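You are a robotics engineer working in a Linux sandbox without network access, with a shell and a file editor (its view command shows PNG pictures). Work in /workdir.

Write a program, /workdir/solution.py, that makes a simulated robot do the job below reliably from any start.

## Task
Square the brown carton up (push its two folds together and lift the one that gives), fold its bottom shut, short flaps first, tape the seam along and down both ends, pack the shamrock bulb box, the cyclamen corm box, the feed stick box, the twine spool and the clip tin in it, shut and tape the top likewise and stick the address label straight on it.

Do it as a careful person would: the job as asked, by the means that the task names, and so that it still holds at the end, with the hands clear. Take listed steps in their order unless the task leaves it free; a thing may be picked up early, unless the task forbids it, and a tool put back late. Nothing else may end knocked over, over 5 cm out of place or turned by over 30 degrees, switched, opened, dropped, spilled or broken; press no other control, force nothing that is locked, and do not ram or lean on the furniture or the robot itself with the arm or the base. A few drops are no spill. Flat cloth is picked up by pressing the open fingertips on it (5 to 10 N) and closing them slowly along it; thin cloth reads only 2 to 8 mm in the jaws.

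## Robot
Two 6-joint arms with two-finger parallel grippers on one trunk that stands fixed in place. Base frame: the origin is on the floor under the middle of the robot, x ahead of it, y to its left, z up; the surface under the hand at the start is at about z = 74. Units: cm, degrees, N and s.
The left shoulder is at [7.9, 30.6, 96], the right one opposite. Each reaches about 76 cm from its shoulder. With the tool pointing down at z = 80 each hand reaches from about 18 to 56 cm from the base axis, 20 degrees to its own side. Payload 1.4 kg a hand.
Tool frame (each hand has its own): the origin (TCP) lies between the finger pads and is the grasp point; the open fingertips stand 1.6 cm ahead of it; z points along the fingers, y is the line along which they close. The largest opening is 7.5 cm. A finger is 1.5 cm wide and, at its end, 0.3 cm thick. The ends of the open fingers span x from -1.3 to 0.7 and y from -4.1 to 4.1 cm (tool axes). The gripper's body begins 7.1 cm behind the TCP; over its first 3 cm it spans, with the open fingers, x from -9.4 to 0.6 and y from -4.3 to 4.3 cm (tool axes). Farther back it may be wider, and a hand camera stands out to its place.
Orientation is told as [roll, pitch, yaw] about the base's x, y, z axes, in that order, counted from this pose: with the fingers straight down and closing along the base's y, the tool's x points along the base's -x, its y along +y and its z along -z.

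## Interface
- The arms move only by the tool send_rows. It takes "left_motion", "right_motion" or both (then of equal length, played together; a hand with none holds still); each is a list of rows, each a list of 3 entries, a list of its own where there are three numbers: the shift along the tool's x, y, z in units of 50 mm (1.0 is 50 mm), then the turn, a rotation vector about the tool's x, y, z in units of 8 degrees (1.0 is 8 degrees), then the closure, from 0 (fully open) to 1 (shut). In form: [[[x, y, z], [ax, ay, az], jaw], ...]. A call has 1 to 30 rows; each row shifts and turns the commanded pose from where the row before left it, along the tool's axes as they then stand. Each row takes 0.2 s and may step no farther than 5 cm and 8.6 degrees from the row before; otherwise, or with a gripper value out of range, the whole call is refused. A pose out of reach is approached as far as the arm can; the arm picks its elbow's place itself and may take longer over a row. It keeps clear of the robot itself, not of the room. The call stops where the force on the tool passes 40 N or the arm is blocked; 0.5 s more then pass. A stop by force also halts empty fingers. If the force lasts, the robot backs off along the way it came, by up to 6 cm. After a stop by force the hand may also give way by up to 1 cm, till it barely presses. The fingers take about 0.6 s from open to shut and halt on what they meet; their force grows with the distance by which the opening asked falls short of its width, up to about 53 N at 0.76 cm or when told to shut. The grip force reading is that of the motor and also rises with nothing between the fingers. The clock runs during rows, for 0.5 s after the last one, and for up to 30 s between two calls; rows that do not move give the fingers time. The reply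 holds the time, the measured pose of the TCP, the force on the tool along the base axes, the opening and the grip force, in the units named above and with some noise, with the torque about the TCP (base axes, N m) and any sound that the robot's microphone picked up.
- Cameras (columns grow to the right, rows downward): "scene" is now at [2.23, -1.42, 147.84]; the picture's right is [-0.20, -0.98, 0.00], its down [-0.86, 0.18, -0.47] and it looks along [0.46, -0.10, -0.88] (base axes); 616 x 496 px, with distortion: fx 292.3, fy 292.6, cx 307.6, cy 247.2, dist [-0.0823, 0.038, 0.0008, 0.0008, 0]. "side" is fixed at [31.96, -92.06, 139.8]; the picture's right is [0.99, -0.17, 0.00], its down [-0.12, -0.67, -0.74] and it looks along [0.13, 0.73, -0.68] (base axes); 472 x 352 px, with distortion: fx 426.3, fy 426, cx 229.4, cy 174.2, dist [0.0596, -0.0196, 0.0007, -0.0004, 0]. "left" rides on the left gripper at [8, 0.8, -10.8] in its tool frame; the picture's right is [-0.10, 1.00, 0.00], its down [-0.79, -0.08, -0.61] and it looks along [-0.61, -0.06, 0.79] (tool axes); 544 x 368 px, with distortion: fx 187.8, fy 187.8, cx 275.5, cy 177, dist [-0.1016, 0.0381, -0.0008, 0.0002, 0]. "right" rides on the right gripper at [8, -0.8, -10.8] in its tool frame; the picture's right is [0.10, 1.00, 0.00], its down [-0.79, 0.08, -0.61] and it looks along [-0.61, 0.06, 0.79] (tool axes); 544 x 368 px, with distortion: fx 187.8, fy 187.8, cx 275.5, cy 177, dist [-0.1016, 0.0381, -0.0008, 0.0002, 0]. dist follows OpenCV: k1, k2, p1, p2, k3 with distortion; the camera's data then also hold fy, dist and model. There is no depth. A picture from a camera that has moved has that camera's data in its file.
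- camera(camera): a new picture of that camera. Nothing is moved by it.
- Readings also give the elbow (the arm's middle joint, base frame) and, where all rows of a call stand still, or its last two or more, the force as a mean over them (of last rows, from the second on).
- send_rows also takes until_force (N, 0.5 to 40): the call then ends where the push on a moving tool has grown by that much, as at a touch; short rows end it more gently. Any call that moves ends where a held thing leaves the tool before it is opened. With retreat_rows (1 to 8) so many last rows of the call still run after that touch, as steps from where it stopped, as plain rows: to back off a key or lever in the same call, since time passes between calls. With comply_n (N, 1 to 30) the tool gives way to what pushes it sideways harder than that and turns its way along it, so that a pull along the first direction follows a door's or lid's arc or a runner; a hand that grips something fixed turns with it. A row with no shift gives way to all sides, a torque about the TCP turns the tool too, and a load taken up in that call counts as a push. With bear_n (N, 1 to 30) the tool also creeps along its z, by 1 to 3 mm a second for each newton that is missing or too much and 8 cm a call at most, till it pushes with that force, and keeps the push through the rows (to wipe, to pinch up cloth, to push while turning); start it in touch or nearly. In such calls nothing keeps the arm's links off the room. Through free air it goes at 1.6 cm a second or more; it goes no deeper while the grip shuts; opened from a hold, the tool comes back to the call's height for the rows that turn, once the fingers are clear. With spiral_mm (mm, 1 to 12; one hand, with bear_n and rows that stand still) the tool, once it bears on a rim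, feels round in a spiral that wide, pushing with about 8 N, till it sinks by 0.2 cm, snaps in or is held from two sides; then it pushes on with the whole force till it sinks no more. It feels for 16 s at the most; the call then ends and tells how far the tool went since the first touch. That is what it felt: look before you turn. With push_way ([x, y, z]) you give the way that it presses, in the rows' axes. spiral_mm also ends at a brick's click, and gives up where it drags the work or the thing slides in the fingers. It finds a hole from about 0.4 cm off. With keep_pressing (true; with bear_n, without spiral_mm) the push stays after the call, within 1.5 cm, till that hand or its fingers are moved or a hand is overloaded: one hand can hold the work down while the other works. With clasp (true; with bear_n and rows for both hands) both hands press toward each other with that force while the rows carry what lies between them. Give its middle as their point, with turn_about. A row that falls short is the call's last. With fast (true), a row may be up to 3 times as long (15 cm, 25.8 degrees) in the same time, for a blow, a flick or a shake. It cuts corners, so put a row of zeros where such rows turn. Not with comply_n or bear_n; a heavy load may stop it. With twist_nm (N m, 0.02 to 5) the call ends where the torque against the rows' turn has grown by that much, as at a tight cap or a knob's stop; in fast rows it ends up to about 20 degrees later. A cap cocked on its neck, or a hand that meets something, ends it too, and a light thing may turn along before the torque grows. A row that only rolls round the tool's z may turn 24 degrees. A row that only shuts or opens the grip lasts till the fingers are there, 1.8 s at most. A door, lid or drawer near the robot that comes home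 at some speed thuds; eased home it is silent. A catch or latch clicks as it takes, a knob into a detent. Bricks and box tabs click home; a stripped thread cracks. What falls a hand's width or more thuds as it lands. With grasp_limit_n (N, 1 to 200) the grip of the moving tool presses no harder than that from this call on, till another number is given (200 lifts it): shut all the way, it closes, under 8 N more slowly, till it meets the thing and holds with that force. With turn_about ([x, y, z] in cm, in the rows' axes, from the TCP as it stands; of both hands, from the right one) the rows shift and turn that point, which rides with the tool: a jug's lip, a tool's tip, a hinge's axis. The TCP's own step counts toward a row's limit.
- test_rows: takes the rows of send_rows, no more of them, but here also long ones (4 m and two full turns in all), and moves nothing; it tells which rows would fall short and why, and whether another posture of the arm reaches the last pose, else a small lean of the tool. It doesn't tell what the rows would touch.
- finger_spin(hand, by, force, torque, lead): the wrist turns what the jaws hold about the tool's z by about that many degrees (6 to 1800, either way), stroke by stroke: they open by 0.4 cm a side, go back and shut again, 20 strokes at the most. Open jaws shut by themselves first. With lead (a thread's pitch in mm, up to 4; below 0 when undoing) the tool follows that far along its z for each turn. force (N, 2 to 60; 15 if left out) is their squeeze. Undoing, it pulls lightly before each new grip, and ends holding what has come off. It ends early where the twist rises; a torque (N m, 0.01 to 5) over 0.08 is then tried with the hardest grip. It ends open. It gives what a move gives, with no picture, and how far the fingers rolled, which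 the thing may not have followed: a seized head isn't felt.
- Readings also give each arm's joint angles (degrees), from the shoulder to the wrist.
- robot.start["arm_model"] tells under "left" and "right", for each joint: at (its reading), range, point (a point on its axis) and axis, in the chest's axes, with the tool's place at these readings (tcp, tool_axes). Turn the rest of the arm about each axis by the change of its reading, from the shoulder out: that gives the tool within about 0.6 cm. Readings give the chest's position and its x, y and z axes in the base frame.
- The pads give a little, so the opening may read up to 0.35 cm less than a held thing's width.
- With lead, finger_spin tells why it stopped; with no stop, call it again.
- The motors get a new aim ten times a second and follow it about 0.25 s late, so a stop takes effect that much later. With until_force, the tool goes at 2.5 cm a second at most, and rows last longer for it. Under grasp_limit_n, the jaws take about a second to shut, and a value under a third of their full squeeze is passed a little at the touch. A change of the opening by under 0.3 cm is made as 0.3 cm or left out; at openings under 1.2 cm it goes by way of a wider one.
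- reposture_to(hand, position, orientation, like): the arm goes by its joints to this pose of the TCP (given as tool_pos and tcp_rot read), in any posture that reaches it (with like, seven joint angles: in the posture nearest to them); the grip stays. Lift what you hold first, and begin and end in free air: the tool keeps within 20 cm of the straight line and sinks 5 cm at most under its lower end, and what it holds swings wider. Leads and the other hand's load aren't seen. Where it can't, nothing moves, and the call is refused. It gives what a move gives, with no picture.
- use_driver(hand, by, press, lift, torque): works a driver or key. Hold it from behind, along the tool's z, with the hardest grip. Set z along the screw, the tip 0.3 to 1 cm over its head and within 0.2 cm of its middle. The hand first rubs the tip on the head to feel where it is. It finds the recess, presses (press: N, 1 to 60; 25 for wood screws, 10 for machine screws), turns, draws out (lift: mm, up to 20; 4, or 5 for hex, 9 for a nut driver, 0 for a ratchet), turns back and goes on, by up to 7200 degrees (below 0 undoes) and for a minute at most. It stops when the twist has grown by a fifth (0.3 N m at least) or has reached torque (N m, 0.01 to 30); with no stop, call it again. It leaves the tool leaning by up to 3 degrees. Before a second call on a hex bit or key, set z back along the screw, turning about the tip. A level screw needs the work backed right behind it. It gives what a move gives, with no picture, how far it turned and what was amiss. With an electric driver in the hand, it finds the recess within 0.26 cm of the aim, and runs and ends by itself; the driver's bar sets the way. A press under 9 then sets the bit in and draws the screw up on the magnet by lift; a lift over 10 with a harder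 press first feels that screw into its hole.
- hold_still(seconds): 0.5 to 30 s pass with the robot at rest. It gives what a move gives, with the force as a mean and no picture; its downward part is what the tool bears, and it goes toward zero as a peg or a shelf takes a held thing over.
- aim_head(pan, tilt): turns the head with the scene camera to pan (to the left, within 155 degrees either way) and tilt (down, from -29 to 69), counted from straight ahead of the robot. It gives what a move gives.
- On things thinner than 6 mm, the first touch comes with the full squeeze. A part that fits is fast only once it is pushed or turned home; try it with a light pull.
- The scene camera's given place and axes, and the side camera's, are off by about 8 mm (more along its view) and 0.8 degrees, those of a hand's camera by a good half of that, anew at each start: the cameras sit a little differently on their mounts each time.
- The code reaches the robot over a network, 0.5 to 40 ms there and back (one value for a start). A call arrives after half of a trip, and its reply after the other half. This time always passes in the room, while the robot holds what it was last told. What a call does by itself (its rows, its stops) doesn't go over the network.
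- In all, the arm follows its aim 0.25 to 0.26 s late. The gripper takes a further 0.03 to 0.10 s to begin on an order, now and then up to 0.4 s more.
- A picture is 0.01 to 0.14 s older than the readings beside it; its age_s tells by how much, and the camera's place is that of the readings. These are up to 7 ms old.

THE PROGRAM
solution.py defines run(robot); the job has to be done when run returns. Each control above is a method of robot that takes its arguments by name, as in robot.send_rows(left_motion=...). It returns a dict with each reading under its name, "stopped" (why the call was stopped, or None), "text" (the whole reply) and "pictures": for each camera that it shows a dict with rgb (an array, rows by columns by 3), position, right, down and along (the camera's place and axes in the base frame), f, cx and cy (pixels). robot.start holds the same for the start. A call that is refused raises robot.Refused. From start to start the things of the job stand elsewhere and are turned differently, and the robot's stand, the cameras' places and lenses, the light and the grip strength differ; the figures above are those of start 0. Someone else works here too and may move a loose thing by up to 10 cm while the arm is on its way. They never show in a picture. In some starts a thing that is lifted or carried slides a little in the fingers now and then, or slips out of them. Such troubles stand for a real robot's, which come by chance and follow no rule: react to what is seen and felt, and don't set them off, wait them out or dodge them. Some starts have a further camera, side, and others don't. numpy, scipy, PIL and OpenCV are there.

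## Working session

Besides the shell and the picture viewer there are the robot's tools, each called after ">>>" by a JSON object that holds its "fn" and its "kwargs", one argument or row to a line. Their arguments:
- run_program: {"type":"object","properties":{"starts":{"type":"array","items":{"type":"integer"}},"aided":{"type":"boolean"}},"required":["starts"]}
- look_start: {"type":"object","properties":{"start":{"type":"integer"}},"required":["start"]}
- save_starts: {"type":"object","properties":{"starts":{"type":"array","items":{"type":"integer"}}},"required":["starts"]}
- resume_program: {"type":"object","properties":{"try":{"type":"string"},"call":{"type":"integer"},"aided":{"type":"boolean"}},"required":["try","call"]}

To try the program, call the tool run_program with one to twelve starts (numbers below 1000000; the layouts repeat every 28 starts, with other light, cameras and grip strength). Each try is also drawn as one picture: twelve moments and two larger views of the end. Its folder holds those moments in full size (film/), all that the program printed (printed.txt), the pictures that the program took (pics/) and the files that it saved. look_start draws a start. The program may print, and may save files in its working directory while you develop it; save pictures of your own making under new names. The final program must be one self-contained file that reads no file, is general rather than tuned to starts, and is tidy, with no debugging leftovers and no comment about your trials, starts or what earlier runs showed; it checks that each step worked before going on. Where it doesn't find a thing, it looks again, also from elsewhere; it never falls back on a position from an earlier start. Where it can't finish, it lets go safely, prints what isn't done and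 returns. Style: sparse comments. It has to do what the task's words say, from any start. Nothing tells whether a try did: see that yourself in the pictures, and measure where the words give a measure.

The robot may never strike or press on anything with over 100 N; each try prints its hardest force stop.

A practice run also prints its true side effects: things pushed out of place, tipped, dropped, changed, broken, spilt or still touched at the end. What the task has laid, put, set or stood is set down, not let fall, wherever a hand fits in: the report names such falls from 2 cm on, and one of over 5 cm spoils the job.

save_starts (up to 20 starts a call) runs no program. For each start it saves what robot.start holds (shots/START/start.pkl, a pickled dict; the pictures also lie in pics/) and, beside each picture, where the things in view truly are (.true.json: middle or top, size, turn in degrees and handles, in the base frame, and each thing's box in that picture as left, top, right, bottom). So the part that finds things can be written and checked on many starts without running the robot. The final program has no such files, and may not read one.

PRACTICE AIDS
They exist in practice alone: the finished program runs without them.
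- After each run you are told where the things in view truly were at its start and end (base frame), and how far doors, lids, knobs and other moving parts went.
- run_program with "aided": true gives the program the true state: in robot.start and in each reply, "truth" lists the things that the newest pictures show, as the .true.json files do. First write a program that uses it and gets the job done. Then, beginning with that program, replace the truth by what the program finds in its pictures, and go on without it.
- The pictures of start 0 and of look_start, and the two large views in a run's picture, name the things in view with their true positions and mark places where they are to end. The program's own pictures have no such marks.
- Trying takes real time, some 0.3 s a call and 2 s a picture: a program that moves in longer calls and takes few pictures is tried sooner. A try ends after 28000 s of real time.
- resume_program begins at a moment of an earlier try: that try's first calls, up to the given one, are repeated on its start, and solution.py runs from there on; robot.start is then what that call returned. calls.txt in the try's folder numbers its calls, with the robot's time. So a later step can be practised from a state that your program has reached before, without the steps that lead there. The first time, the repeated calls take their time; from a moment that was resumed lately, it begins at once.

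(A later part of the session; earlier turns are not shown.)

```bash
cd /workdir && cat src/i_fold.py src/j_tape.py src/l_label.py
```

```text
HEEL = vec(-5, 0, -1.85)
SOFT_GRIP, FULL_GRIP, PIN = 12, 200, 17


class Folder(Squarer):
    def flap_stroke(self, hand, i, angles, choices, offset=0.0, radius=6.7, force=(3, 0), **more):
        carton = self.carton
        flaps = [carton.flap(carton.upper, i, a) for a in angles]
        tips = [hinge + way * r + out * 0.4 + offset for (hinge, _, way, out), r in zip(flaps, np.broadcast_to(radius, len(flaps)))]
        poses = self.room.stroke(hand, tips, choices, [carton.folded({i: a}).panels() for a in angles], **more)
        return pressed(poses, 1, [force[1] * way - force[0] * out for _, _, way, out in flaps])

    def approach(self, hand, pose, offset, wanted=2.5):
        self.go(hand, pose[0] + offset, pose[1], pose[2], wanted)

    def fold_short(self, peak):
        carton, angles = self.carton, np.linspace(0, peak, 10)
        paths = {}
        for hand, i in zip(HANDS, (3, 1)):
            out = carton.wall(i)[2]
            ways = [out * cos(a) - carton.frame()[1] * sin(a) for a in (0, 25, 45)]
            choices = [[aim(-way * sin(lean) - Z * cos(lean), way) for lean in np.interp(angles, (0, 135), (55, 12))] for way in ways]
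            paths[hand] = self.flap_stroke(hand, i, angles, choices, other=())
            self.approach(hand, paths[hand][0], out * 3)
        self.must(paths, step=0.8)
        self.must({h: [p[:3] + (NO_PUSH,) for p in path[:1:-1]] for h, path in paths.items()}, step=1.2)
        self.see_carton(carton.folded({1: peak * 0.55, 3: peak * 0.55}), free=HANDS)

    def pinch_poses(self, carton, i, angles, **more):
        """The left hand on the left edge of a long flap, rolling with it."""
        ex = carton.frame()[0]
        flaps = [carton.flap(carton.upper, i, a) for a in angles]
        tips = [hinge + way * 7 - ex * 10.8 for hinge, _, way, _ in flaps]
        choices = [[aim(ex * cos(dip) - way * sin(dip), -way) for _, _, way, _ in flaps] for dip in (10, 25, 0)]
        scenes = [carton.panels(without=[(carton.upper, i)])] * len(angles)
        poses = self.room.stroke("left", tips, choices, scenes, point=np.zeros(3), opening=0.4, stiff=(40, 4, 40), **more)
        return pressed(poses, 1, -Z * 2)

    def take_flap(self, pose):
        p, R = pose[:2]
        self.approach("left", (p, R, 0.3), -R[:, 2] * 6, 2)
        if moved(self.carton, self.see_carton()) > 1:
            raise Failed("the carton has moved")
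        self.must({"left": [(p,)]}, step=1)
        self.must({"left": [(p, R, 1)]}, grasp_limit_n=FULL_GRIP)
        if not 0.12 < self.rig.opening("left") < 0.6:
            raise Failed("the long flap was not gripped")

    def leave_flap(self, pose, jaw):
        p, R = pose[:2]
        self.must({"left": [(p, R, jaw, NO_PUSH)]})
        self.must({"left": [(p - R[:, 2] * 6,)]}, step=1)

    def fold_near(self):
        """The right hand's fingers bar the short flaps until the near long one lies over them."""
        carton = self.carton
        ex, ey, top = carton.frame()
        near = carton.sides()[0]
        flat = carton.folded({1: 90, 3: 90})
        R = aim(-ex * sin(37) - Z * cos(37), Z)
        bar = (top + ey * 2.2 - Z * 0.8 - R @ HEEL, R, 1, (-Z * 4, HEEL))
        above = self.room.ease("right", top + ey * 2.5 + Z * 10 + ex * 4, R, HEEL, other=(), extra=flat.panels())[:2] + (1, NO_PUSH)
        path = self.pinch_poses(flat, near, (0, 14, 28, 42, 55, 66, 76), other=())
        self.take_flap(path[0])
        self.approach("right", above, 0, 2)
        self.must({"right": [(bar[0] + Z * 4, R), bar]}, step=0.8)
        self.must({"left": path[:4]}, step=0.7, spin=4)
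        self.must({"right": [(bar[0] + Z, R, 1, NO_PUSH), (bar[0] + Z * 4,), above, (above[0] + ex * 8 - ey * 4,)]}, step=1.2)
        self.must({"left": path[4:] + [pose[:3] + (NO_PUSH,) for pose in path[:2:-1]]}, step=0.8, spin=4)
        self.leave_flap(path[3], 0.6)
        self.see_carton(flat.folded({near: 33}), free=HANDS)

    def hold_shut(self):
        """The left hand bends the far flap down and the right one pins it; then the open left hand takes the near one along and holds both."""
        rig, carton = self.rig, self.carton
        ex = carton.frame()[0]
        near, far = carton.sides()
        path = self.pinch_poses(carton, far, np.linspace(carton.flaps[carton.upper, far], 77, 6), other=())
        right = self.flap_stroke("right", far, (77, 92), spun(-ex * 0.7 - Z, -cross(Z, ex)), ex * 2, 6.2, stiff=(0.6, 0.6, 0.4), other=())
        self.take_flap(path[0])
        self.must({"left": path}, step=0.7, spin=4)
        self.carton = carton.folded({far: 77})
        self.approach("right", right[0], Z * 4, 2)
        self.must({"right": [right[0][:3], (None, None, 1, (-Z * 5, TIP))]}, step=0.6)
        self.leave_flap(path[-1], 0.83)
        self.must({"right": [right[1][:3], (None, None, 1, (-Z * PIN, TIP))]}, step=0.6)
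        if moved(carton, self.see_carton(carton.folded({far: 90}))) > 3:
            raise Failed("the carton slid away under the far flap")
        carton = self.carton
        ex, ey, _ = carton.frame()
        choices = [aim(ex * sin(a) - Z * cos(a), -Z) for a in (40, 25)] + [aim(ex * sin(45) - Z * cos(45), Z)]
        left = self.flap_stroke("left", near, (10, 30, 50, 65, 80, 92), choices, ey * 4.1 - ex * 8.7, np.linspace(6.8, 4.8, 6), (5, 2), opening=7.5, stiff=(20, 0.5, 20))
        left = [(p, R, 0, push) for p, R, _, push in left]
        self.approach("left", left[0], Z * 3.5, 1.5)
        self.must({"left": [left[0][:3]] + left[1:] + [(None, None, 0, (ey * 3 - Z * 12, TIP)), ()]}, step=0.6)
        p = right[-1][0]
        self.must({"right": [(p, None, 1, NO_PUSH), (p + Z * 7 + ex * 4,)]}, step=1.2)
        # Only steep fingers meet the card with their pads and get a hold on it.
        p, R = left[-1][:2]
        steep = aim(ex * sin(28) - Z * cos(28), R[:, 0])
        self.must({"left": [(p + (R - steep) @ TIP, steep, 0, (-Z * PIN, TIP))]}, step=0.6, spin=3)
        self.see_carton(carton.folded({0: 90, 1: 90, 2: 90, 3: 90}), free=("right",))
        if moved(carton, self.carton) > 2 or abs(rig.pose("left")[0][2] - rig.goal["left"][0][2]) > 1.2:
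            raise Failed("the flaps are not held shut")


ROLLER, ROLLER_RADIUS, GUN_WEIGHT = vec(14.15, -5.05, 0), 1.2, 4.2
GUN_POINTS = np.array([(3.9 + 5.25 * cos(a), 1 + 5.25 * sin(a), z) for z in (-2.9, 2.9) for a in range(0, 360, 30)]
                      + [p for z in (-2.9, 2.9) for p in ((15.3, -5, z), (14.15, -6.2, z), (13.2, -2.4, z), (-15.3, -1.65, z / 2))])
CARRY_GRIP = (vec(-6.4, -1.65, 0.1), rpy(0, -45, 0))
WORK_GRIP = (vec(-6.4, -1.65, -0.3), turn(Y, -15) @ rpy(0, 0, 180))


def gripping(gun, grip):
    return gun[0] + gun[1] @ grip[0], gun[1] @ grip[1]


def gun_at(roller, way, tilt):
    """The gun upright on its roller, rolling along a level way; a negative tilt leans the handle ahead."""
    axes = aim(cross(Z, way), way * sin(tilt) - Z * cos(tilt))
    return roller - axes @ ROLLER, axes


class Taper(Folder):
    def take_gun(self, grip):
        rig, room = self.rig, self.room
        for _ in range(4):
            before = self.gun
            p, R = gripping(lying_gun(before), grip)
            self.go("right", p + Z * 8 - R[:, 2] * 2, R, 0.25)
            self.look_again("right", "tape gun", self.see_gun, before)
            p, R = gripping(lying_gun(self.gun), grip)
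            if np.linalg.norm(rig.goal["right"][0] - p - Z * 8 + R[:, 2] * 2) > 2.5:
                continue
            self.must({"right": [(p + Z * 5 - R[:, 2], R), (p,)]}, step=1.5)
            self.must({"right": [(p, R, 1)]}, grasp_limit_n=FULL_GRIP)
            if 1.6 < rig.opening("right") < 3:
                break
            self.must({"right": [(p, R, 0.25), (p + Z * 8,)]}, step=2)
        else:
            raise Failed("the tape gun was not gripped")
        room.forget("gun")
        room.held["right"] = (GUN_POINTS - grip[0]) @ grip[1]
        rig.arms["right"].loads["gun"] = (-Z * GUN_WEIGHT, (vec(1, -0.5, 0) - grip[0]) @ grip[1])
        self.grip = grip
        self.must({"right": [(p + Z * 5,)]}, step=1)

    def lay_gun(self, place):
        rig, room = self.rig, self.room
        p, R = gripping(lying_gun(place), self.grip)
        self.go("right", p + Z * 4, R)
        self.must({"right": [(p,)]}, step=1)
        del rig.arms["right"].loads["gun"]
        self.must({"right": [(p,), ()]})
        self.must({"right": [(p, R, 0.25)]})
        self.grip, self.gun, room.held["right"] = None, place, np.zeros((0, 3))
        room.boxes.update(gun_boxes(place))
        self.must({"right": [(p + Z * 8 - R[:, 2] * 2,)]}, step=2)
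        self.see_gun(rig.look("right"), place, 4)

    def parking_place(self, zones):
        """A place beside the work where the right hand can take the gun both ways."""
        arm, table, options = self.rig.arms["right"], self.room.boxes["table"], []
        for x, y, yaw in product(range(39, 52, 2), range(-68, -40, 2), range(-130, -99, 6)):
            place = vec(*(vec(x, y, 0) - turn(Z, yaw) @ WORK_GRIP[0])[:2], yaw)
            middle, axes = gun = lying_gun(place)
            points = GUN_POINTS @ axes.T + middle
            clear = min(zone.distance(points).min() for zone in zones)
            inside = -max(table.distance(vec(*(middle + axes @ vec(*foot, 0))[:2], TABLE - 4)) for foot in ((3.9, 4), (3.9, -2), (8, 0)))
            if clear > 4 and inside > 1:
                poses = [gripping(gun, grip) for grip in (CARRY_GRIP, WORK_GRIP)]
                spare = min(arm.reach(p + Z * up, R) for p, R in poses for up in (0, 7))
                options.append((min(spare, 16) + min(clear, 14) + 2 * min(inside, 3), *place))
        if not options:
            raise Failed("no place was found to lay the tape gun")
        return np.array(max(options)[1:])

    def gun_path(self, steps):
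        """steps: the roller's place along the seam and above it, the gun's tilt, and the push along the seam and up."""
        ex, _, top = self.carton.frame()
        point = (ROLLER - self.grip[0]) @ self.grip[1]
        return [(*gripping(gun_at(top + ex * s + Z * z, -ex, tilt), self.grip), 1, (ex * along + Z * up, point)) for s, z, tilt, along, up in steps]

    def roller_height(self):
        p, R = self.rig.pose("right")
        return (p + R @ self.grip[1].T @ (ROLLER - self.grip[0]) - self.carton.frame()[2])[2]

    def hold_aside(self, gun_path):
        """Pins the carton by its far flap, clear of the gun's way."""
        ex, ey, top = self.carton.frame()
        tip = top - ex * 8.5 + ey * 6.5
        choices = [R for a in (-30, -50) for R in spun(turn(Z, a) @ ex * sin(52) - Z * cos(52), -Z, (-55, 0, 55))]
        p, R = self.room.stroke("left", [tip], choices, [self.carton.panels()], stiff=(0.6, 0.6, 0.3), wanted=3, other=gun_path)[0]
        self.approach("left", (p, R, 1), Z * 4, 2)
        self.must({"left": [(p,), (p, R, 1, (-Z * 6, TIP)), (p, R, 1, (-Z * PIN, TIP))]}, step=0.8)

    def tape(self):
        """Rolls the gun up the right wall, along the seam and down the left wall, where it cuts."""
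        rig = self.rig
        ex = self.carton.frame()[0]

        def roll(steps, brace=None):
            paths = {"right": self.gun_path(steps)}
            if brace is not None:
                paths["left"] = [(None, None, None, (ex * brace - Z * PIN, TIP))]
            self.must(paths, step=0.6, spin=3)

        def let_go():
            self.must({"left": [(None, None, None, NO_PUSH), (rig.goal["left"][0] + Z * 4 - ex * 1.5,)]}, step=1)

        self.go("right", *self.gun_path([(17, -5, 12, 0, 0)])[0][:2], wanted=2)
        roll([(13.6, -5, 12, 0, 0)], 0)
        roll([(13.5, -5, 12, -6, 0), (13.5, -1.5, 12, -6, 2)], 5)
        roll([(13.5, 0, 12, -3, 2), (13.4, 2.5, 10, 0, 1), (10, 2.5, 6, 0, 0), (10, 1.3, 6, 0, 0)], 1)
        roll([(10, 1.3, 6, 0, -6), (2, 1.3, 0, -1, -6)], 1)
        let_go()
        along = [(-6, 1.3, -15, 0, -6), (-10.5, 1.3, -35, 0, -6), (-12.2, 1.3, -45, 0, -4)]
        down = [(-13.5, -1.8, -55, 0, 0), (-13.5, -1.8, -55, 6, 0), (-13.5, -6.2, -55, 6, -1)]
        self.hold_aside(self.gun_path(along[:2] + [(-14.8, 0.5, -54, 0, 0)] + down[2:]))
        roll(along)
        for more in (0, 1.2, 2.4):
            roll([(-13.5 - more, 1.6, -50, -1, 0), (-14.8 - more, 0.5, -54, -1, 0), (-14.8 - more, -1.8, -55, 0, 0)])
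            if self.roller_height() < 0:
                break
        roll(down[:1])
        roll(down[1:], -4)
        roll([(-13.5, -6.2, -42, 5, 0), (-14, -6.2, -28, 4, 0)], -3)
        roll([(-14.2, -6.2, -28, 0, 0), (-18, -5, -28, 0, 0), (-19, 4, -28, 0, 0)], 0)
        let_go()


class Labeller(Packer):
    def take_label(self):
        """Pinches the label's free end and draws it off the feeder."""
        way = heading(self.feeder[2])
        tip = vec(*self.feeder[:2], TABLE + 7.5) - way * (LABEL[0] / 2 - 1.8)
        choices = [aim(way * cos(13) - Z * sin(13), cross(Z, way))]
        tips = [tip - way * 5, tip, tip - way * 10 + Z * 1.5]
        poses = self.room.stroke("left", tips, choices, [self.carton.panels()] * 3, opening=3.4, stiff=(1.5, 1.5, 20), skip=("feeder",), other=())
        self.go("left", *poses[0], 0.55, 2)
        self.must({"left": [poses[1], ()]}, step=1)
        self.must({"left": [(None, None, 1)]}, grasp_limit_n=FULL_GRIP)
        self.must({"left": [poses[2]]}, step=0.6)
        self.must({"left": [(poses[2][0] + Z * 13,)]}, step=1)
        self.room.held["left"] = np.array([(x, y, z) for x in (-3.8, 3.8) for z in (2, 7, 11) for y in (-z / 3, z / 3)])
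        del self.room.boxes["feeder label"]

    def stick_label(self):
        """Sets the label's far end on the near flap, rolls it down and wipes it."""
        room = self.room
        ex, ey, top = self.carton.frame()
        line = top - ey * 4.2
        R = aim(ex * cos(25) - Z * sin(25), ey)
        arc = [(-2, 9), (-2, 5.6)] + [(5.7 - 9.5 * cos(a), 9.5 * sin(a) + 0.2) for a in (28, 20, 12, 6, 2)]
        path = [(line + ex * s + Z * z - R @ TIP, R) for s, z in arc]
        self.go("left", *path[0])
        self.must({"left": path[1:]}, step=0.5)
        room.held["left"] = np.zeros((0, 3))
        choices = [aim(-ex * sin(a) - Z * cos(a), Z * side) for a in (35, 20) for side in (1, -1)]
        poses = room.stroke("right", [line + ex * s for s in (3, 5.3, 0, -5.3)], choices, [self.carton.panels()] * 4, opening=3.5, stiff=(20, 0.5, 20), other=())
        right = pressed(poses, jaw_for(3.5), -Z * 7)
        self.approach("right", right[0], Z * 4 + ex * 2, 1.5)
        self.must({"right": [right[0][:3], right[0], ()]}, step=0.8)
        p = path[-1][0]
        self.must({"left": [(p, R, 0.9)]})
        self.must({"left": [(p - ex * 4,), (p - ex * 7 + Z * 3,)]}, step=0.5)
        R = aim(ex * cos(40) - Z * sin(40), ey)
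        p = top - ex * 10 + ey * 4.5 - R @ TIP
        self.must({"left": [(p + Z * 3, R, 1), (p,), (p, R, 1, (-Z * 12, TIP))]}, step=1)
        self.must({"right": right[1:]}, step=0.4)
        self.must({"right": [right[-1][:3] + (NO_PUSH,), (right[-1][0] + Z * 5 + ex * 5,)], "left": [(p, R, 1, NO_PUSH), (p + Z * 4 - ex * 3,)]}, step=1)
```

```bash
cd /workdir && cat src/k_pack.py; cat exp/job.py; cat tools/mk.sh tools/lg.sh; ls tools exp; ls -d runs/* 2>/dev/null | tail -5; ls
```

```text
# Along the seam, across it, the end toward which the fingers lean, and their leans: three for boxes, two for round things.
SLOTS = [(6.5, -3.3, 1, (31, 35, 27)), (6.4, 2.3, 1, (31, 35, 27)), (-6.4, 2.3, -1, (31, 35, 27)), (-6.4, -3.4, -1, (34, 37)), (-0.7, -3.4, -1, (0, 5))]


def jaw_for(opening):
    return float(np.clip(1 - opening / 7.5, 0, 1))


def slots_for(item, free):
    return [slot for slot in (SLOTS[3:] if item.round else SLOTS[:3]) if slot in free]


class Packer(Taper):
    def fit(self, hand, item):
        """A function that tells how well the hand fits at the item: positive where it reaches and is clear."""
        arm = self.rig.arms[hand]
        gaps = self.room.checker(hand, min(7.5, item.size[1] + 2.2), ("table", "item " + item.name), self.carton.panels(), ())
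        overhead = self.room.boxes["feeder label"].distance(item.rim()).min()

        def merit(yaw, lean, bank=0.0):
            p, R = item.grip(yaw, lean, bank)
            spare = min(arm.reach(p + Z * up, R) for up in (0, 5)) - 8
            return spare if spare < 0 else min(spare / 5, 2.5, gaps(arm.joints(p, R))[1].min() - 0.4, 3 * overhead - 1)
        return merit

    def pick(self, hand, item, yaw, lean, bank=0.0):
        """Gives False where the item has gone elsewhere or stays behind."""
        rig, room, name = self.rig, self.room, item.name
        p, R = item.grip(yaw, lean, bank)
        skew = 0 if item.round else abs(wrap(yaw - item.yaw, 180))
        jaw = jaw_for(item.size[1] + 2.2 + skew / 10)
        self.go(hand, p + Z * 7, R, jaw, 2)
        self.look_again(hand, name, partial(self.see_item, name), item.middle)
        seen = self.items[name]
        turned = 0 if item.round else wrap(seen.yaw - item.yaw, 180)
        p, R = seen.grip(yaw + turned, lean, bank)
        if np.linalg.norm(rig.goal[hand][0] - p - Z * 7) > 2 or abs(turned) > 12:
            return False
        self.must({hand: [(p + Z * 4.5, R), (p,)]}, step=1.2)
        self.must({hand: [(p, R, 1)]}, grasp_limit_n=SOFT_GRIP)
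        if not -0.8 < rig.opening(hand) - item.size[1] < 0.6 + skew / 12 + abs(bank) / 15:
            self.must({hand: [(p, R, jaw), (p + Z * 7,)]}, step=2)
            return False
        room.forget("item " + name)
        room.held[hand] = (seen.box().corners() - p) @ R
        self.must({hand: [(p + Z * 5,)]}, step=1.5)
        return True

    def release(self, hand, item):
        self.must({hand: [(None, None, jaw_for(self.rig.opening(hand) + 1.2))]})
        self.room.held[hand] = np.zeros((0, 3))
        self.note(item)

    def best_packing(self, item, slots):
        """Merit, slot, and the right hand's yaw and lean at the item."""
        merit = self.fit("right", item)
        options = [(merit(yaw, lean) - 0.3 * rank, slot, yaw, lean) for slot in slots for rank, lean in enumerate(slot[3]) for yaw in item.yaws()]
        return max(options, key=lambda option: option[0])

    def stow(self, item, slot, lean):
        """Lowers the held item along the carton's middle, then shifts it to its place."""
        carton = self.carton
        ex, ey, _ = carton.frame()
        placed = item.at(carton.middle + ex * slot[0] + ey * slot[1], bearing(ex * slot[2]), TABLE + 2 * CARD)
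        p, R = placed.grip(placed.yaw, lean)
        foot = R.T @ (placed.middle - p - Z * placed.size[2] / 2)
        p, R, _ = self.room.ease("right", p + R @ foot, R, foot, item.size[1] + 1, (2, 4, 6), wanted=1.0, skip=("table", "item"), extra=carton.panels(), other=())
        middle = p - ey * ((p - carton.middle) @ ey) * 0.8
        middle += ex * (np.clip((p - carton.middle) @ ex, -5, 5) - (p - carton.middle) @ ex)
        tips = [middle + Z * up for up in (21.5, 17, 12, 7)]
        poses = self.room.stroke("right", tips, [R], [carton.panels()] * 4, point=np.zeros(3), opening=item.size[1], wanted=1.5, other=())
        self.go("right", *poses[0], wanted=2)
        self.must({"right": poses[1:] + [(p + Z * 4.5, R)]}, step=1.5)
        self.must({"right": [(p - Z * 0.3,), ()]}, step=0.7)
        self.release("right", placed)
        self.must({"right": [(p + Z * 4.5,)] + poses[::-1]}, step=2)

    def best_take(self, item):
        """Merit, hand, yaw, lean and bank."""
        best = (-np.inf,)
        twists = [(0, 0)] if item.round else list(product((0, 10, -10, 20, -20), (0, 12, -12)))
        for hand in HANDS:
            merit = self.fit(hand, item)
            for lean, (skew, bank), yaw in product((0, 15, 30, 40, 50), twists, item.yaws()):
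                loss = abs(skew) / 16 + abs(bank) / 12 + lean / 100 + 0.3 * (hand == "right")
                if 2.5 - loss > best[0]:
                    best = max(best, (merit(yaw + skew, lean, bank) - loss, hand, yaw + skew, lean, bank))
        return best

    def neighbours(self, item):
        return [box for key, box in self.room.boxes.items() if key not in ("table", "item " + item.name)] + self.carton.panels()

    def relay(self, item, zones, slots):
        """Sets the item outside the zones and, if it can be, where the right hand packs it from."""
        _, hand, yaw, lean, bank = self.best_take(item)
        others = self.neighbours(item)
        spots = [vec(x, y, TABLE + 2) for x in np.arange(self.table[0] + 4, 66, 2.5) for y in np.arange(self.table[1] - 4, -18, -2.5)]
        spots = [s for s in spots if min(box.distance(s) for box in others + zones) > 4.2]
        best = (-np.inf,)
        for rank, spot in enumerate(sorted(spots, key=lambda s: np.linalg.norm(s - shoulder("right")))):
            for to in range(-180, 180, 20):
                there = item.at(spot, to)
                rim = there.rim()
                gap = min(box.distance(rim).min() for box in others + zones)
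                if gap < 2.1 or self.room.boxes["table"].distance(rim * (1, 1, 0) + Z * (TABLE - 4)).max() > -0.5:
                    continue
                merit = min(self.fit(hand, there)(to, lean, bank), 1.5, gap / 2.5) - rank / 60
                if merit + 1 > best[0] and merit > -1:
                    merit += np.clip(self.best_packing(there, slots[:1])[0], 0, 1)
                    best = max(best, (merit, there), key=lambda option: option[0])
            if best[0] > 2.4 - rank / 60:
                break
        if len(best) < 2:
            raise Failed(f"no place was found to set the {item.name}")
        self.rest(HANDS[hand == "left"])
        if self.pick(hand, item, yaw, lean, bank):
            p, R = best[1].grip(best[1].yaw, lean, bank)
            self.go(hand, p + Z * 5, R, wanted=2)
            self.must({hand: [(p - Z * 0.3,), ()]}, step=0.8)
            self.release(hand, best[1])
            self.must({hand: [(p + Z * 7,)]}, step=2)
        self.rest("right")

    def drag(self, item):
        """Draws an item that cannot be gripped to a better place, under a fingertip. Gives False if there is no way."""
        others = self.neighbours(item)
        now = np.array([box.distance(item.rim()).min() for box in others])
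        for far, way in product((5, 8, 12, 16), sorted(range(-180, 180, 20), key=lambda a: -abs(a))):
            there = item.at(item.middle + heading(way) * far, item.yaw)
            swept = np.vstack([item.rim() + heading(way) * s for s in np.arange(1, far + 0.5)])
            if self.room.boxes["table"].distance(swept * (1, 1, 0) + Z * (TABLE - 4)).max() > -1.5:
                continue
            if any(box.distance(swept).min() < min(gap, 1.5) for box, gap in zip(others, now)) or self.best_take(there)[0] < 1:
                continue
            for hand in HANDS:
                tips = [at.middle + Z * item.size[2] / 2 - heading(way) * 0.5 for at in (item, there)]
                out = heading(bearing(item.middle - shoulder(hand)))
                choices = [R for lean in (20, 35, 55) for R in spun(out * sin(lean) - Z * cos(lean), -Z, (0, 90, -90))]
                start, end = self.room.stroke(hand, tips, choices, [self.carton.panels()] * 2, stiff=(0.6, 0.6, 0.3), wanted=1.5, skip=("item " + item.name,), other=())
                if self.room.cost < 3:
                    self.rest(HANDS[hand == "left"])
                    self.go(hand, start[0] + Z * 4, start[1], 1, 1.5)
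                    push = (heading(way) * 2 - Z * 5, TIP)
                    self.must({hand: [start, (*start, 1, (-Z * 5, TIP)), (*start, 1, push), end, (*end, 1, NO_PUSH), (end[0] + Z * 4,)]}, step=0.7)
                    self.note(there)
                    self.rest(hand)
                    self.seek(item.name, partial(self.see_item, item.name), there.middle, far + 3)
                    return True
        return False

    def shift_one(self, names, zones, free):
        """Moves the easiest of these items; where none can be had, one that lies next to them."""
        takes = sorted(((min(self.best_take(self.items[name])[0], 1) - self.items[name].middle[0] / 500, name) for name in names), reverse=True)
        merit, name = takes[0]
        if merit < 0.2:
            if any(self.drag(self.items[name]) for _, name in takes):
                return
            beside = [i for i in self.items.values() if i.name not in self.packed and np.linalg.norm(i.middle - self.items[name].middle) < 16]
            zones = zones + [Box(self.items[name].middle, np.eye(3), (16, 16, 16))]
            name = max(beside, key=lambda i: self.best_take(i)[0]).name
        item = self.items[name]
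        self.relay(item, zones, slots_for(item, free))

    def clear(self, zones):
        for _ in range(12):
            blocking = [name for name, item in self.items.items() if min(zone.distance(item.rim()).min() for zone in zones) < 1.7]
            if not blocking:
                return
            self.shift_one(blocking, zones, SLOTS)
        raise Failed("the work place could not be cleared")

    def pack(self):
        for _ in range(24):
            free = [slot for slot in SLOTS if slot not in self.packed.values()]
            waiting = [name for name in ITEMS if name not in self.packed]
            if not waiting:
                self.room.forget("item")
                return
            options = [(self.best_packing(item, slots_for(item, free)), item) for item in map(self.items.get, waiting)]
            (merit, slot, yaw, lean), item = max(options, key=lambda option: option[0][0])
            if merit < 0.3:
                self.shift_one(waiting, [], free)
                continue
            self.rest("left")
            if self.pick("right", item, yaw, lean):
                self.stow(item, slot, lean)
                self.packed[item.name] = slot
                self.see_carton(free=HANDS)
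        raise Failed("not packed: " + ", ".join(waiting))

import sys as _sys
_KINDS={c.__name__:c for c in (Box,Carton,Item,Arm)}
def _plain(o):
    if type(o).__name__ in _KINDS: return {'__kind':type(o).__name__,**{k:_plain(v) for k,v in vars(o).items()}}
    if isinstance(o,dict): return {k:_plain(v) for k,v in o.items()}
    if type(o) in (list,tuple): return type(o)(_plain(v) for v in o)
    return o
def _live(o):
    if isinstance(o,dict) and '__kind' in o:
        x=object.__new__(_KINDS[o['__kind']]); x.__dict__.update({k:_live(v) for k,v in o.items() if k!='__kind'}); return x
    if isinstance(o,dict): return {k:_live(v) for k,v in o.items()}
    if type(o) in (list,tuple): return type(o)(_live(v) for v in o)
    return o
def save_job(job,step):
    d=dict(step=step,job={k:v for k,v in vars(job).items() if k not in('rig','room')},rig={k:v for k,v in vars(job.rig).items() if k not in('robot','last')},room={k:v for k,v in vars(job.room).items() if k!='rig'})
    _pk.dump(_plain(d),open(f'state{Proxy.me.n}.pkl','wb'))
def load_job(job):
    import os,shutil,glob
    px=Proxy.me
    have=[int(os.path.basename(f)[5:-4]) for f in glob.glob(px.source+'/state*.pkl')]
    for k in have:
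        if k<px.upto: shutil.copy(f'{px.source}/state{k}.pkl','.')
    have=[k for k in have if k<=px.upto]
    if not have: return 0
    n=max(have); d=_live(_pk.load(open(f'{px.source}/state{n}.pkl','rb')))
    for rec in px.old[1:n+1]:
        _pk.dump(rec,px.out)
        if rec[0]!='camera': job.rig.last=px.unpack(rec[2])
    px.n=n; px.newest=px.unpack(px.old[n][2])
    if n==px.upto: print("======== live from",n)
    vars(job).update({k:v for k,v in d["job"].items() if k!="cam"}); vars(job.rig).update(d['rig']); vars(job.room).update(d['room'])
    return d['step']
def _where():
    f=_sys._getframe(2); names=[]
    while f and len(names)<3:
        n=f.f_code.co_name
        if n not in('follow','must','move','travel','<dictcomp>','<listcomp>','<genexpr>','run','roll','_w') and not n.startswith('_'): names.append(n)
        f=f.f_back
    return '<'.join(names[:2])
def _spy(cls,name,after):
    old=getattr(cls,name)
    def _w(self,*a,**k):
        r=old(self,*a,**k); after(self,r,*a,**k); return r
    setattr(cls,name,_w)
def _played(rig,r,tracks,options):
    t=f"#{Proxy.me.n} {rig.last['clock']:.0f}s {_where()}"
    for h in tracks:
        p,R=rig.pose(h)
        t+=f" | {h[0]} p{p.round(1)} e{(p-tracks[h][-1][0]).round(1)} a{np.linalg.norm(rotvec(R@tracks[h][-1][1].T)):.0f} F{rig.force(h).round(0)} o{rig.opening(h)}"
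    print(t)
_spy(Rig,'play',_played)
_track=track; _fits=[]
def track(*a):
    r=_track(*a); _fits.append(f'{r[1]:.2f}/{r[2]:.2f}'); return r
def _carton(job,r,*a,**k):
    print(f"#{Proxy.me.n} SEE {_where()} carton {r.middle.round(1)} way {bearing(r.axes[:,0]):.1f} shear {r.shear:.0f} fits {' '.join(_fits)}"); _fits.clear()
    if any('carton' in t['name'] for t in Proxy.me.newest.get('truth',[])): true_carton(r)
_spy(Eyes,'see_carton',_carton)
def _tt(name):
    t=T(name); return '' if not t else f" TRUE {t.get('centre',t.get('top'))} y{t.get('yaw')} t{t.get('tilt')}"
def _item(job,r,name,cam,*a):
    i=job.items.get(name); print(f"#{Proxy.me.n} SEE {name} by {cam.name}: "+(f"{i.middle.round(1)} y{i.yaw:.0f}" if r else 'NOT FOUND')+_tt(name))
_spy(Eyes,'see_item',_item)
_spy(Eyes,'see_gun',lambda job,r,cam,*a: print(f"#{Proxy.me.n} SEE gun by {cam.name}: {job.gun.round(1) if r else 'NOT FOUND'}"+_tt('tape gun')))
_spy(Eyes,'see_feeder',lambda job,r,cam,*a: print(f"#{Proxy.me.n} SEE feeder by {cam.name}: {job.feeder.round(1) if r else 'NOT FOUND'}"+_tt('address label')))
_get=Proxy.__getattr__
def _loud(self,name):
    call=_get(self,name)
    def _c(**k):
        r=call(**k)
        if name!='camera':
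            e=extra(r)
            if e or r.get('stopped'): print(f"     >> #{self.n}",r.get('stopped') or '',e[:300])
        return r
    return _c
Proxy.__getattr__=_loud
UPTO=99
def run(robot):
    job=Job(robot); first=load_job(job) if robot.source else 0
    for i,(name,step) in enumerate(job.steps()):
        if i<first: continue
        save_job(job,i)
        if i>=UPTO: break
        print(f"=== STEP {i} {name} at call {Proxy.me.n} clock {job.rig.last['clock']:.0f} cpu {_time.process_time():.0f}")
        step()
    print(f"=== DONE at call {Proxy.me.n} clock {job.rig.last['clock']:.0f}")
#!/bin/bash
# usage: mk.sh experiment.py [run_dir call]  -> solution.py = src/* + dbg + experiment (+ replay)
cd /workdir
cat src/*.py tools/devcal.py tools/dbg.py $1 > solution.py
SRC=None; N=0
if [ -n "$2" ]; then SRC="'$(ls -d /workdir/runs/$2*)'"; N=$3; fi
cat >> solution.py <<X

_run = run
def run(robot):
    try: _run(Proxy(robot, $SRC, $N))
    except Exception: print(_tb.format_exc())
X
python3 -m py_compile solution.py
#!/bin/bash
# lg.sh [run suffix] : compact log of the last run (live part)
cd /workdir; d=$(ls -d runs/*${1} | tail -1); echo $d
awk '/======== live/{n=NR} {a[NR]=$0} END{for(i=n+1;i<=NR;i++)print a[i]}' $d/log.txt | sed -E 's/\[ +/[/g; s/ +/ /g; s/\.( |\])/\1/g; s/-0( |\])/0\1/g; s/, /,/g; s/ \([0-9]+ parts,res [0-9.]+\)//' | grep -v "^ *[~^]* *$" | cut -c1-${W:-200}
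exp:
e1.py
e10.py
e11.py
e12.py
e13.py
e14.py
e15.py
e16.py
e17.py
e18.py
e19.py
e2.py
e20.py
e21.py
e22.py
e23.py
e24.py
e25.py
e26.py
e27.py
e28.py
e29.py
e3.py
e30.py
e31.py
e32.py
e33.py
e4.py
e5.py
e6.py
e7.py
e8.py
e9.py
e9b.py
job.py
pre1.py
x1.py
x2.py

tools:
at.py
cal.py
dbg.py
devcal.py
drawlay.py
dry.py
dry2.py
dry_more.py
dryall.sh
grip.py
gunsearch.py
heard.py
last.sh
layouts.py
lg.sh
ls_starts.py
mk.sh
mont.py
off.py
offline.sh
reach.py
rollfit.py
sc.sh
sub.py
tables.pkl
tables.py
vis.py
zoom.py
runs/086_start4
runs/087_start4
runs/088_start4
runs/089_start4
runs/090_start4
__pycache__
exp
old
pics
runs
shots
solution.py
src
start0
tools
v
```

```bash
cd /workdir && cat tools/dry2.py | head -120; cat tools/dryall.sh; cat tools/rollfit.py; cat tools/sub.py
```

```text
"""Kinematic dry run of the whole job with ideal perception: dry2.py layouts [-v] [upto step]"""
import sys,time,traceback
exec(open('/workdir/tools/vis.py').read())
TB=pickle.load(open('/workdir/tools/tables.pkl','rb'))
GUNS={1:(53.9,-45,-4),2:(61,-69,-14),9:(50,-55,7),13:(50,-69,10),20:(47,-73,29),23:(49,-53,29),4:(50,-49,10),5:(50,-49,10),14:(50,-49,10)}
import os
if os.path.exists('/workdir/tools/guns.txt'): GUNS.update({int(l.split()[0]):tuple(map(float,l.split()[1:4])) for l in open('/workdir/tools/guns.txt')})
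V='-v' in sys.argv
class Fake:
    def __init__(s,start): s.start=dict(start); s.at={}; s.rows=0; s.calls=0
    def send_rows(s,**k):
        r=dict(J.rig.last); r.update(stopped=None,text=''); s.calls+=1
        for h in HANDS:
            if h+'_motion' in k:
                p,R=s.at.get(h) or J.rig.cmd[h]; p=p.copy()
                for d,w,j in k[h+'_motion']:
                    p=p+R@np.array(d)*5; R=R@from_rotvec(np.array(w)*8)
                s.at[h]=(p,R); r[h+'_tool_pos']=p; r[h+'_tcp_rot']=to_rpy(R); r[h+'_opening']=max(7.5*(1-j),J.width if j==1 else 0); n=len(k[h+'_motion'])
        s.rows+=n; return r
    def hold_still(s,seconds): return J.rig.last
    def aim_head(s,pan,tilt): return J.rig.last
def where():
    return '/'.join([f.name for f in traceback.extract_stack() if f.filename=='<string>' and f.name not in ('must','follow','travel','stroke','approach','roll','go','<genexpr>','<listcomp>','play')][-2:])
def flag(kind,v):
    k=(STEP,where(),kind); FL[k]=max(FL.get(k,0),v)
class Dry(Job):
    width=0
    def survey(s):
        L=layout(N); tb=TB[N][0].copy(); tb[1]={12:30,27:35}.get(N,tb[1]); s.table=tb=np.round(tb/5)*5; fl=true_flat(N); s.carton=lying_carton(fl,heading(fl[2]),2)
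        po=poster_box(TB[N][1] if N in (1,2,9,13,20,23) else vec(tb[0]+43,tb[1]-60,0))
        s.room.boxes={"table":table_box(*tb,8),"poster":Box(po.middle+po.axes[:,0],po.axes,po.half*2+(3,2,2))}
        t=L['address label']; s.feeder=vec(*t['centre'][:2],t['yaw']+90); s.room.boxes.update(feeder_boxes(s.feeder,7.5))
        g=vec(*fl[:2],0)+heading(fl[2])*43+heading(fl[2]+90)*5
        s.gun=vec(*GUNS.get(N,(min(g[0],60),g[1],np.clip(fl[2]+100,-15,29)))); s.room.boxes.update(gun_boxes(s.gun))
        for k in ITEMS: s.note(Item(k,L[k]['centre'],L[k]['yaw'],ITEMS[k][1]))
        s.rest(*HANDS,poses=ASIDE)
    def seek(s,name,*a): s.width=ITEMS[name][1][1] if name in ITEMS else 2.3
    def see_gun(s,*a): return True
    def see_carton(s,*g,**k): s.carton=g[0] if g else s.carton; return s.carton
    def relay(s,item,*a):
        Job.relay(s,item,*a); NOTE.append(f"{item.name[:2]}>{s.items[item.name].middle[0]:.0f},{s.items[item.name].middle[1]:.0f}")
exec(open('/workdir/tools/dry_more.py').read())
Rig.look=lambda s,n:None
_stroke=Room.stroke
def stroke(s,hand,*a,**k):
    r=_stroke(s,hand,*a,**k)
    if s.cost>CT and 'opening_place' not in where() and 'drag' not in where(): flag('cost'+hand[0],s.cost)
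    return r
Room.stroke=stroke; CT=12
_play=Rig.play
def play(s,tracks,options):
    for h,t in tracks.items():
        for p,R,j,push in t[::2]+t[-1:]:
            c=s.arms[h].command(p,R,push); r=reachable(h,*c,push[1]); e=np.linalg.norm(rotvec(c[1].T@r[1]))+5*np.linalg.norm(c[0]+c[1]@push[1]-r[0]-r[1]@push[1])
            if e>4: flag('reach'+h[0],e)
            pts=np.vstack([*hand_points(round(max(7.5*(1-j),0),1)),J.room.held[h]])@R.T+p
            for k,b in J.room.boxes.items():
                d=b.distance(pts).min()
                if d<0.1 and k!='table' and not (k.startswith('gun') and 'gun' in where()) and not (k.startswith('feeder l') and 'label' in where()) and not (k.startswith('item') and (where().endswith('drag') or np.linalg.norm((b.middle-p)[:2])<2.5 or where().endswith(('stow','stow/release')))): flag('hit'+h[0]+' '+k.replace('item ','')[:8],0.3-d)
    return _play(s,tracks,options)
Rig.play=play
upto=int(sys.argv[2]) if len(sys.argv)>2 and sys.argv[2].isdigit() else 99
for N in eval(sys.argv[1]):
    fake=Fake(pickle.load(open(f'/workdir/shots/{N}/start.pkl','rb'))); J=Dry(fake); FL={}; NOTE=[]; t0=time.time(); err=''
    try:
        for STEP,(name,f) in enumerate(J.steps()[:upto]): f(); NOTE+=['|'] if STEP==1 else []
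    except Exception as e: err=f'FAIL {STEP} {e} '+'/'.join(f.name for f in traceback.extract_tb(e.__traceback__)[1:]) if isinstance(e,Failed) else traceback.format_exc()
    print(f"{N}: r{J.roll_spot} s{J.spot} p{J.pack_spot} {' '.join(NOTE)} {time.time()-t0:.0f}s",err)
    if FL: print('    ','; '.join(f"{k[0]}:{k[1]} {k[2]} {v:.{1 if v<5 else 0}f}" for k,v in FL.items()),flush=True)
#!/bin/bash
cd /workdir; export OMP_NUM_THREADS=1 OPENBLAS_NUM_THREADS=1
L=${2:-"[n for n in range(28) if n not in (5,14)]"}
python3 tools/dry2.py "$L[::2]" $1 > /tmp/d0.txt 2>&1 & python3 tools/dry2.py "$L[1::2]" $1 > /tmp/d1.txt 2>&1; wait; cat /tmp/d0.txt /tmp/d1.txt
import sys
exec(open('/workdir/tools/vis.py').read())
sys.path.insert(0,'/workdir/tools')
run=sys.argv[1]; R=records(run)
import glob
st=pickle.load(open(sorted(glob.glob(f'/workdir/runs/{run}*/state*.pkl'),key=lambda f:int(f.split('state')[-1][:-4]))[-1],'rb'))
arms={h:Arm(h) for h in HANDS}
for h in HANDS: arms[h].errors=st['rig']['arms'][h]['errors']
W=('front','right','back','left')
def fit(tr,guess):
    obs=[];a=90;fl=np.zeros((2,4))
    for t in tr:
        w=t['name'].split()
        if t['name']=='brown carton': obs.append((None,0,t['centre']))
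        elif 'carton' in w and w[-1]=='wall': obs.append((None,W.index(w[2]),t['centre'])); a=180-t['now'] if w[2]=='back' else t['now']
        elif 'carton' in w and w[-1]=='flap': e=int(w[3]=='top'); fl[e,W.index(w[2])]=t['now']; obs.append((e,W.index(w[2]),t['pivot']))
    def make(x): return Carton(guess.middle+x[:3],from_rotvec(x[3:6])@guess.axes,a,fl)
    def f(x):
        c=make(x); return np.r_[np.concatenate([(c.wall(i)[0] if e is None else c.flap(e,i)[0])-p for e,i,p in obs]),x*.002]
    r=least_squares(f,np.zeros(6)); return make(r.x),len(obs),np.abs(r.fun).max()
c=lying_carton(vec(47,-17,74),heading(-90),90)
for i in eval(sys.argv[2]):
    r=R[i][2]; c,n,res=fit(r['truth'],c)
    s=f"{i} mid{c.middle.round(1)} roll {np.degrees(np.arctan2(c.axes[2,2],-c.axes[2,1])):.0f} way {bearing(c.axes[:,0]):.0f} tilt {np.degrees(np.arcsin(c.axes[2,0])):.0f} sh{c.shear:.0f} n{n}"
    for h in HANDS:
        p,A=arms[h].true_pose(np.array(r[h+'_tool_pos']),rpy(*r[h+'_tcp_rot']))
        s+=f" | {h[0]} tip{((p+A@TIP-c.middle)@c.axes).round(1)} z{(A[:,2]@c.axes).round(2)} x{(A[:,0]@c.axes).round(1)}"
    print(s.replace('  ',' ').replace('[ ','['))
def sub(f,a,b):
    f=f if '/' in f else f'/workdir/src/{f}.py'
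    s=open(f).read(); assert s.count(a)==1,(f,a,s.count(a)); open(f,'w').write(s.replace(a,b))
def cut(f,a,b,new):
    f=f if '/' in f else f'/workdir/src/{f}.py'
    s=open(f).read(); i=s.index(a); j=s.index(b,i) if b else len(s); open(f,'w').write(s[:i]+new+s[j:])
```

```bash
cd /workdir && cat exp/x2.py | sed -n '/^UPTO/,$p'; W=190 tools/lg.sh | grep -v " go<" | head -40
```

```text
UPTO=99
def run(robot):
    job=Job(robot); first=load_job(job) if robot.source else 0
    for i,(name,step) in enumerate(job.steps()):
        if i<first: continue
        save_job(job,i)
        if i>=UPTO: break
        print(f"=== STEP {i} {name} at call {Proxy.me.n} clock {job.rig.last['clock']:.0f} cpu {_time.process_time():.0f}")
        step()
    print(f"=== DONE at call {Proxy.me.n} clock {job.rig.last['clock']:.0f}")
_carry=Squarer.carry
def _c(self,place,way,roll=0,lift=1.2):
    if not roll: return _carry(self,place,way,roll,lift)
    rig,room=self.rig,self.room; S=dict(left=1,right=-1); J=dict(left=.25,right=1)
    def tips(): return np.array([(p+R@TIP)[2] for p,R in map(rig.pose,HANDS)])
    A=((-.89,.38,.25),(.3,.9,-.2)); B=((-.76,.38,.52),(-.2,.6,-.8)); C=((-.92,.3,.27),(-.3,-.1,-.9)); D=((-.85,.1,.52),(-.5,0,-.85)); E=((-.82,.57,0.05),(.57,.82,0))
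    for F,b,h,O,jr in [(8.5,-2.4,-2,B,1),(8.5,-4.3,0,B,1),(8.5,-2.4,-2,A,1),(4,-2.4,-2,A,1),(8.5,-2.4,2,A,1),(8.5,0,0,A,1),(8.5,-2.4,-2,C,1),(8.5,-2.4,-2,D,1),(8.5,-2.4,-2,E,1),(8.5,-2.4,0,D,.5),(8.5,-2.4,0,E,.5),(8.5,-2.4,-2,A,.85),(14,-2.4,0,E,.5),(14,-2.4,-2,B,1)]:
        c=true_carton(self.carton).but(shear=90.); self.carton=c; ex=c.axes[:,0]; J['right']=jr
        Rs=dict(left=aim(ex*cos(8)+c.axes[:,2]*sin(8),c.axes[:,2]),right=aim(c.axes@O[0],c.axes@O[1]))
        P={k:(c.middle+c.axes@vec(-S[k]*12.5,b,h)-Rs[k]@TIP,Rs[k]) for k in HANDS}
        for k in HANDS: self.go(k,P[k][0]-ex*S[k]*2.5,P[k][1],J[k],1)
        self.must({h:[P[h]]+[(None,None,None,(ex*S[h]*F*k/3,TIP)) for k in range(1,4)] for h in HANDS},step=.7)
        a=tips(); out=f"@ F{F} b{b} h{h} j{jr} n{[(rig.pose(h)[1].T@ex*S[h]).round(2).tolist() for h in HANDS]} m{rig.arms['right'].reach(*P['right']):.0f}"
        self.must({h:[(P[h][0]-Z*2,),()] for h in HANDS},step=.5); out+=f" push{(tips()-a).round(1)} Fy{[round(rig.force(h)[1]) for h in HANDS]} Fz{[round(rig.force(h)[2]) for h in HANDS]}"
        self.must({h:[(P[h][0]-Z*.7,)]+[(None,None,None,(ex*S[h]*F*k/3,TIP)) for k in (2,1,0)]+[(P[h][0]-ex*S[h]*2.5,)] for h in HANDS},step=.7)
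        print(out)
    raise Failed('end')
Squarer.carry=_c
runs/090_start4
#102 SEE carry<bring carton [46.9 -17.1 82.9] way -89.5 shear 90 fits 0.76/0.03
 carton [46.8 -16.7 82.9] moved[0 0.4 0 ] turned[0 0 0] shear 88 flaps [[0,0,0,0],[0,0,0,1]]
 carton [46.8 -16.7 82.9] moved[0 0.4 0 ] turned[0 0 0] shear 88 flaps [[0,0,0,0],[0,0,0,1]]
#106 271s stand<fold_bottom | l p[44.1 -2.7 85.6] e[-0.5 -0.1 0.3] a5 F[2 8 -2] o5.6 | r p[44.1 -30.4 85.8] e[0 0 0] a1 F[2 -10 0] o0.0
#107 272s stand<fold_bottom | l p[44.2 -3 85.4] e[-0.4 -0.4 2.1] a6 F[-2 9 4] o5.6 | r p[44.4 -30.5 84.2] e[0.3 -0.1 0.4] a1 F[0 -6 2] o0.0
#108 275s stand<fold_bottom | l p[44.4 0 85.3] e[-0.1 0.2 0 ] a5 F[1 -1 -1] o5.63 | r p[44.2 -33 85.8] e[0.1 -0.1 0 ] a0 F[-2 3 0] o0.0
@ F8.5 b-2.4 h-2 j1 n[[-0.1,0.08,0.99],[0.23,0.6,0.77]] m23 push[-0.2 -1.6] Fy[9,-6] Fz[4,2]
 carton [46.9 -16.3 82.8] moved[0 0.4 0 ] turned[0 0 -1] shear 85 flaps [[0,0,0,0],[0,0,0,1]]
#111 280s stand<fold_bottom | l p[46.2 -2.2 87.7] e[-0.6 -0.1 0.5] a3 F[-3 9 3] o5.63 | r p[46.2 -29.9 87.6] e[0.2 0 -0.1] a0 F[1 -10 0] o0.0
#112 282s stand<fold_bottom | l p[46.4 -2.4 87.5] e[-0.4 -0.3 2.3] a5 F[-3 9 6] o5.6 | r p[46.5 -30.1 86.2] e[0.5 -0.1 0.5] a1 F[1 -8 2] o0.0
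#113 285s stand<fold_bottom | l p[46.5 0.4 87 ] e[-0.3 0.1 -0.2] a3 F[0 0 -2] o5.63 | r p[46.2 -32.5 87.7] e[0.2 0 0 ] a0 F[-2 2 0] o0.0
@ F8.5 b-4.3 h0 j1 n[[-0.11,0.04,0.99],[0.22,0.6,0.77]] m25 push[-0.1 -1.4] Fy[9,-8] Fz[6,2]
 carton [47.1 -15.8 82.9] moved[0.2 0.5 0 ] turned[0 0 -1] shear 88 flaps [[0,0,0,0],[0,0,0,1]]
#116 292s stand<fold_bottom | l p[44.6 -1.9 85.8] e[-0.5 -0.2 0.5] a4 F[1 7 -2] o5.63 | r p[44.9 -29.7 85.7] e[0.4 0 -0.2] a0 F[1 -9 -2] o0.0
#117 294s stand<fold_bottom | l p[44.1 -3 85.2] e[-1 -1.3 1.9] a7 F[-1 3 3] o5.6 | r p[44.3 -28 84.5] e[-0.2 1.7 0.6] a3 F[1 -3 -1] o0.0
#118 297s stand<fold_bottom | l p[45 1 85.2] e[-0.2 0.2 -0.1] a5 F[0 -1 -2] o5.63 | r p[44.7 -32.2 85.8] e[0.2 0 0 ] a0 F[-3 4 0] o0.0
@ F8.5 b-2.4 h-2 j1 n[[-0.1,0.07,0.99],[-0.33,0.31,0.89]] m21 push[-0.6 -1.1] Fy[3,-3] Fz[3,-1]
 carton [47.6 -15.1 82.6] moved[0.5 0.7 -0.2] turned[0 0 3] shear 76 flaps [[0,0,0,0],[0,0,0,1]]
#121 302s stand<fold_bottom | l p[44.6 -0.9 85.5] e[-0.4 0.1 0.4] a5 F[0 4 0] o5.6 | r p[45.8 -29 85.4] e[0.2 0.1 -0.1] a1 F[4 -7 -1] o0.0
#122 303s stand<fold_bottom | l p[44.9 -1.2 85.3] e[-0.1 -0.1 2.2] a6 F[-2 4 4] o5.6 | r p[46.1 -29.2 83.9] e[0.5 -0.1 0.4] a1 F[1 -4 0] o0.0
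#123 306s stand<fold_bottom | l p[44.7 1.6 84.9] e[-0.2 0.1 -0.2] a5 F[1 0 -2] o5.63 | r p[45.9 -31.5 85.7] e[0.2 0.1 0.2] a0 F[-1 2 1] o0.0
@ F4 b-2.4 h-2 j1 n[[-0.1,0.08,0.99],[-0.33,0.31,0.89]] m21 push[-0.2 -1.5] Fy[4,-4] Fz[4,0]
 carton [48.8 -14.3 82.9] moved[1.1 0.7 0.2] turned[0 0 3] shear 85 flaps [[0,0,0,0],[0,0,0,1]]
#126 312s stand<fold_bottom | l p[48.8 -0.4 85.7] e[-0.6 -0.2 0.4] a3 F[0 7 0] o5.63 | r p[51.8 -28 85.8] e[0.3 0.1 0 ] a1 F[3 -9 -1] o0.0
#127 314s stand<fold_bottom | l p[49 -0.5 85.5] e[-0.4 -0.4 2.2] a4 F[-3 9 4] o5.6 | r p[52.1 -28.1 84.3] e[0.5 0 0.4] a1 F[0 -8 0] o0.0
#128 317s stand<fold_bottom | l p[48.9 2.5 85 ] e[-0.3 0.1 -0.3] a4 F[1 -1 -3] o5.63 | r p[52 -30.6 86 ] e[0.3 0 0.2] a0 F[-3 3 0] o0.0
@ F8.5 b-2.4 h2 j1 n[[-0.11,0.05,0.99],[-0.32,0.31,0.89]] m21 push[-0.2 -1.5] Fy[9,-8] Fz[4,0]
 carton [49.6 -13.9 82.9] moved[0.8 0.4 0 ] turned[0 0 3] shear 88 flaps [[0,0,0,0],[0,0,0,1]]
#131 321s stand<fold_bottom | l p[46 -1.4 83.3] e[-1.5 -1.5 0.4] a8 F[-3 2 3] o5.63 | r p[50.6 -25.5 83.7] e[-0.3 2.3 0.2] a4 F[0 -1 1] o0.0
#132 323s stand<fold_bottom | l p[46 -1.8 83.1] e[-1.5 -1.9 2.2] a9 F[-2 3 4] o5.6 | r p[50.5 -25.6 82.5] e[-0.5 2.1 1.1] a5 F[1 -2 2] o0.0
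#133 326s stand<fold_bottom | l p[47 2.6 82.6] e[-0.2 0.1 -0.3] a7 F[0 -1 0] o5.63 | r p[51.3 -29.8 83.5] e[0.1 0.5 0 ] a1 F[-1 2 -1] o0.0
@ F8.5 b0 h0 j1 n[[-0.04,0.1,0.99],[-0.28,0.28,0.92]] m19 push[-0.2 -1.1] Fy[3,-2] Fz[4,2]
 carton [49.1 -13.9 82.7] moved[-0.4 0 -0.2] turned[0 0 2] shear 76 flaps [[0,0,0,0],[0,0,0,1]]
#136 334s stand<fold_bottom | l p[43.3 -1.7 85.6] e[-1.2 -1.3 0.5] a9 F[-1 3 -1] o5.63 | r p[48.9 -26.2 85.2] e[-0.2 1.9 -0.3] a2 F[3 -4 -1] o0.0
#137 336s stand<fold_bottom | l p[43.4 -2.2 85 ] e[-1.2 -1.8 1.9] a10 F[0 1 1] o5.6 | r p[48.8 -26.2 83.8] e[-0.4 1.9 0.3] a2 F[-2 -1 -1] o0.0
#138 339s stand<fold_bottom | l p[44.1 2.2 84.9] e[0 0.1 -0.2] a9 F[0 0 -2] o5.63 | r p[49.5 -30.3 85.3] e[0 0.2 -0.2] a5 F[-4 4 1] o0.0
@ F8.5 b-2.4 h-2 j1 n[[-0.04,0.12,0.99],[0.32,0.25,0.91]] m-4 push[-0.5 -1.4] Fy[1,-1] Fz[1,-1]
 carton [49.4 -13 82.3] moved[0.2 0.9 -0.4] turned[0 0 2] shear 69 flaps [[0,0,0,0],[0,0,0,1]]
#141 348s stand<fold_bottom | l p[44 0.3 85.3] e[-0.3 -0.1 0.6] a9 F[0 8 -2] o5.6 | r p[49.5 -27 84.8] e[0.1 0.1 0 ] a3 F[-1 -4 1] o0.0
```

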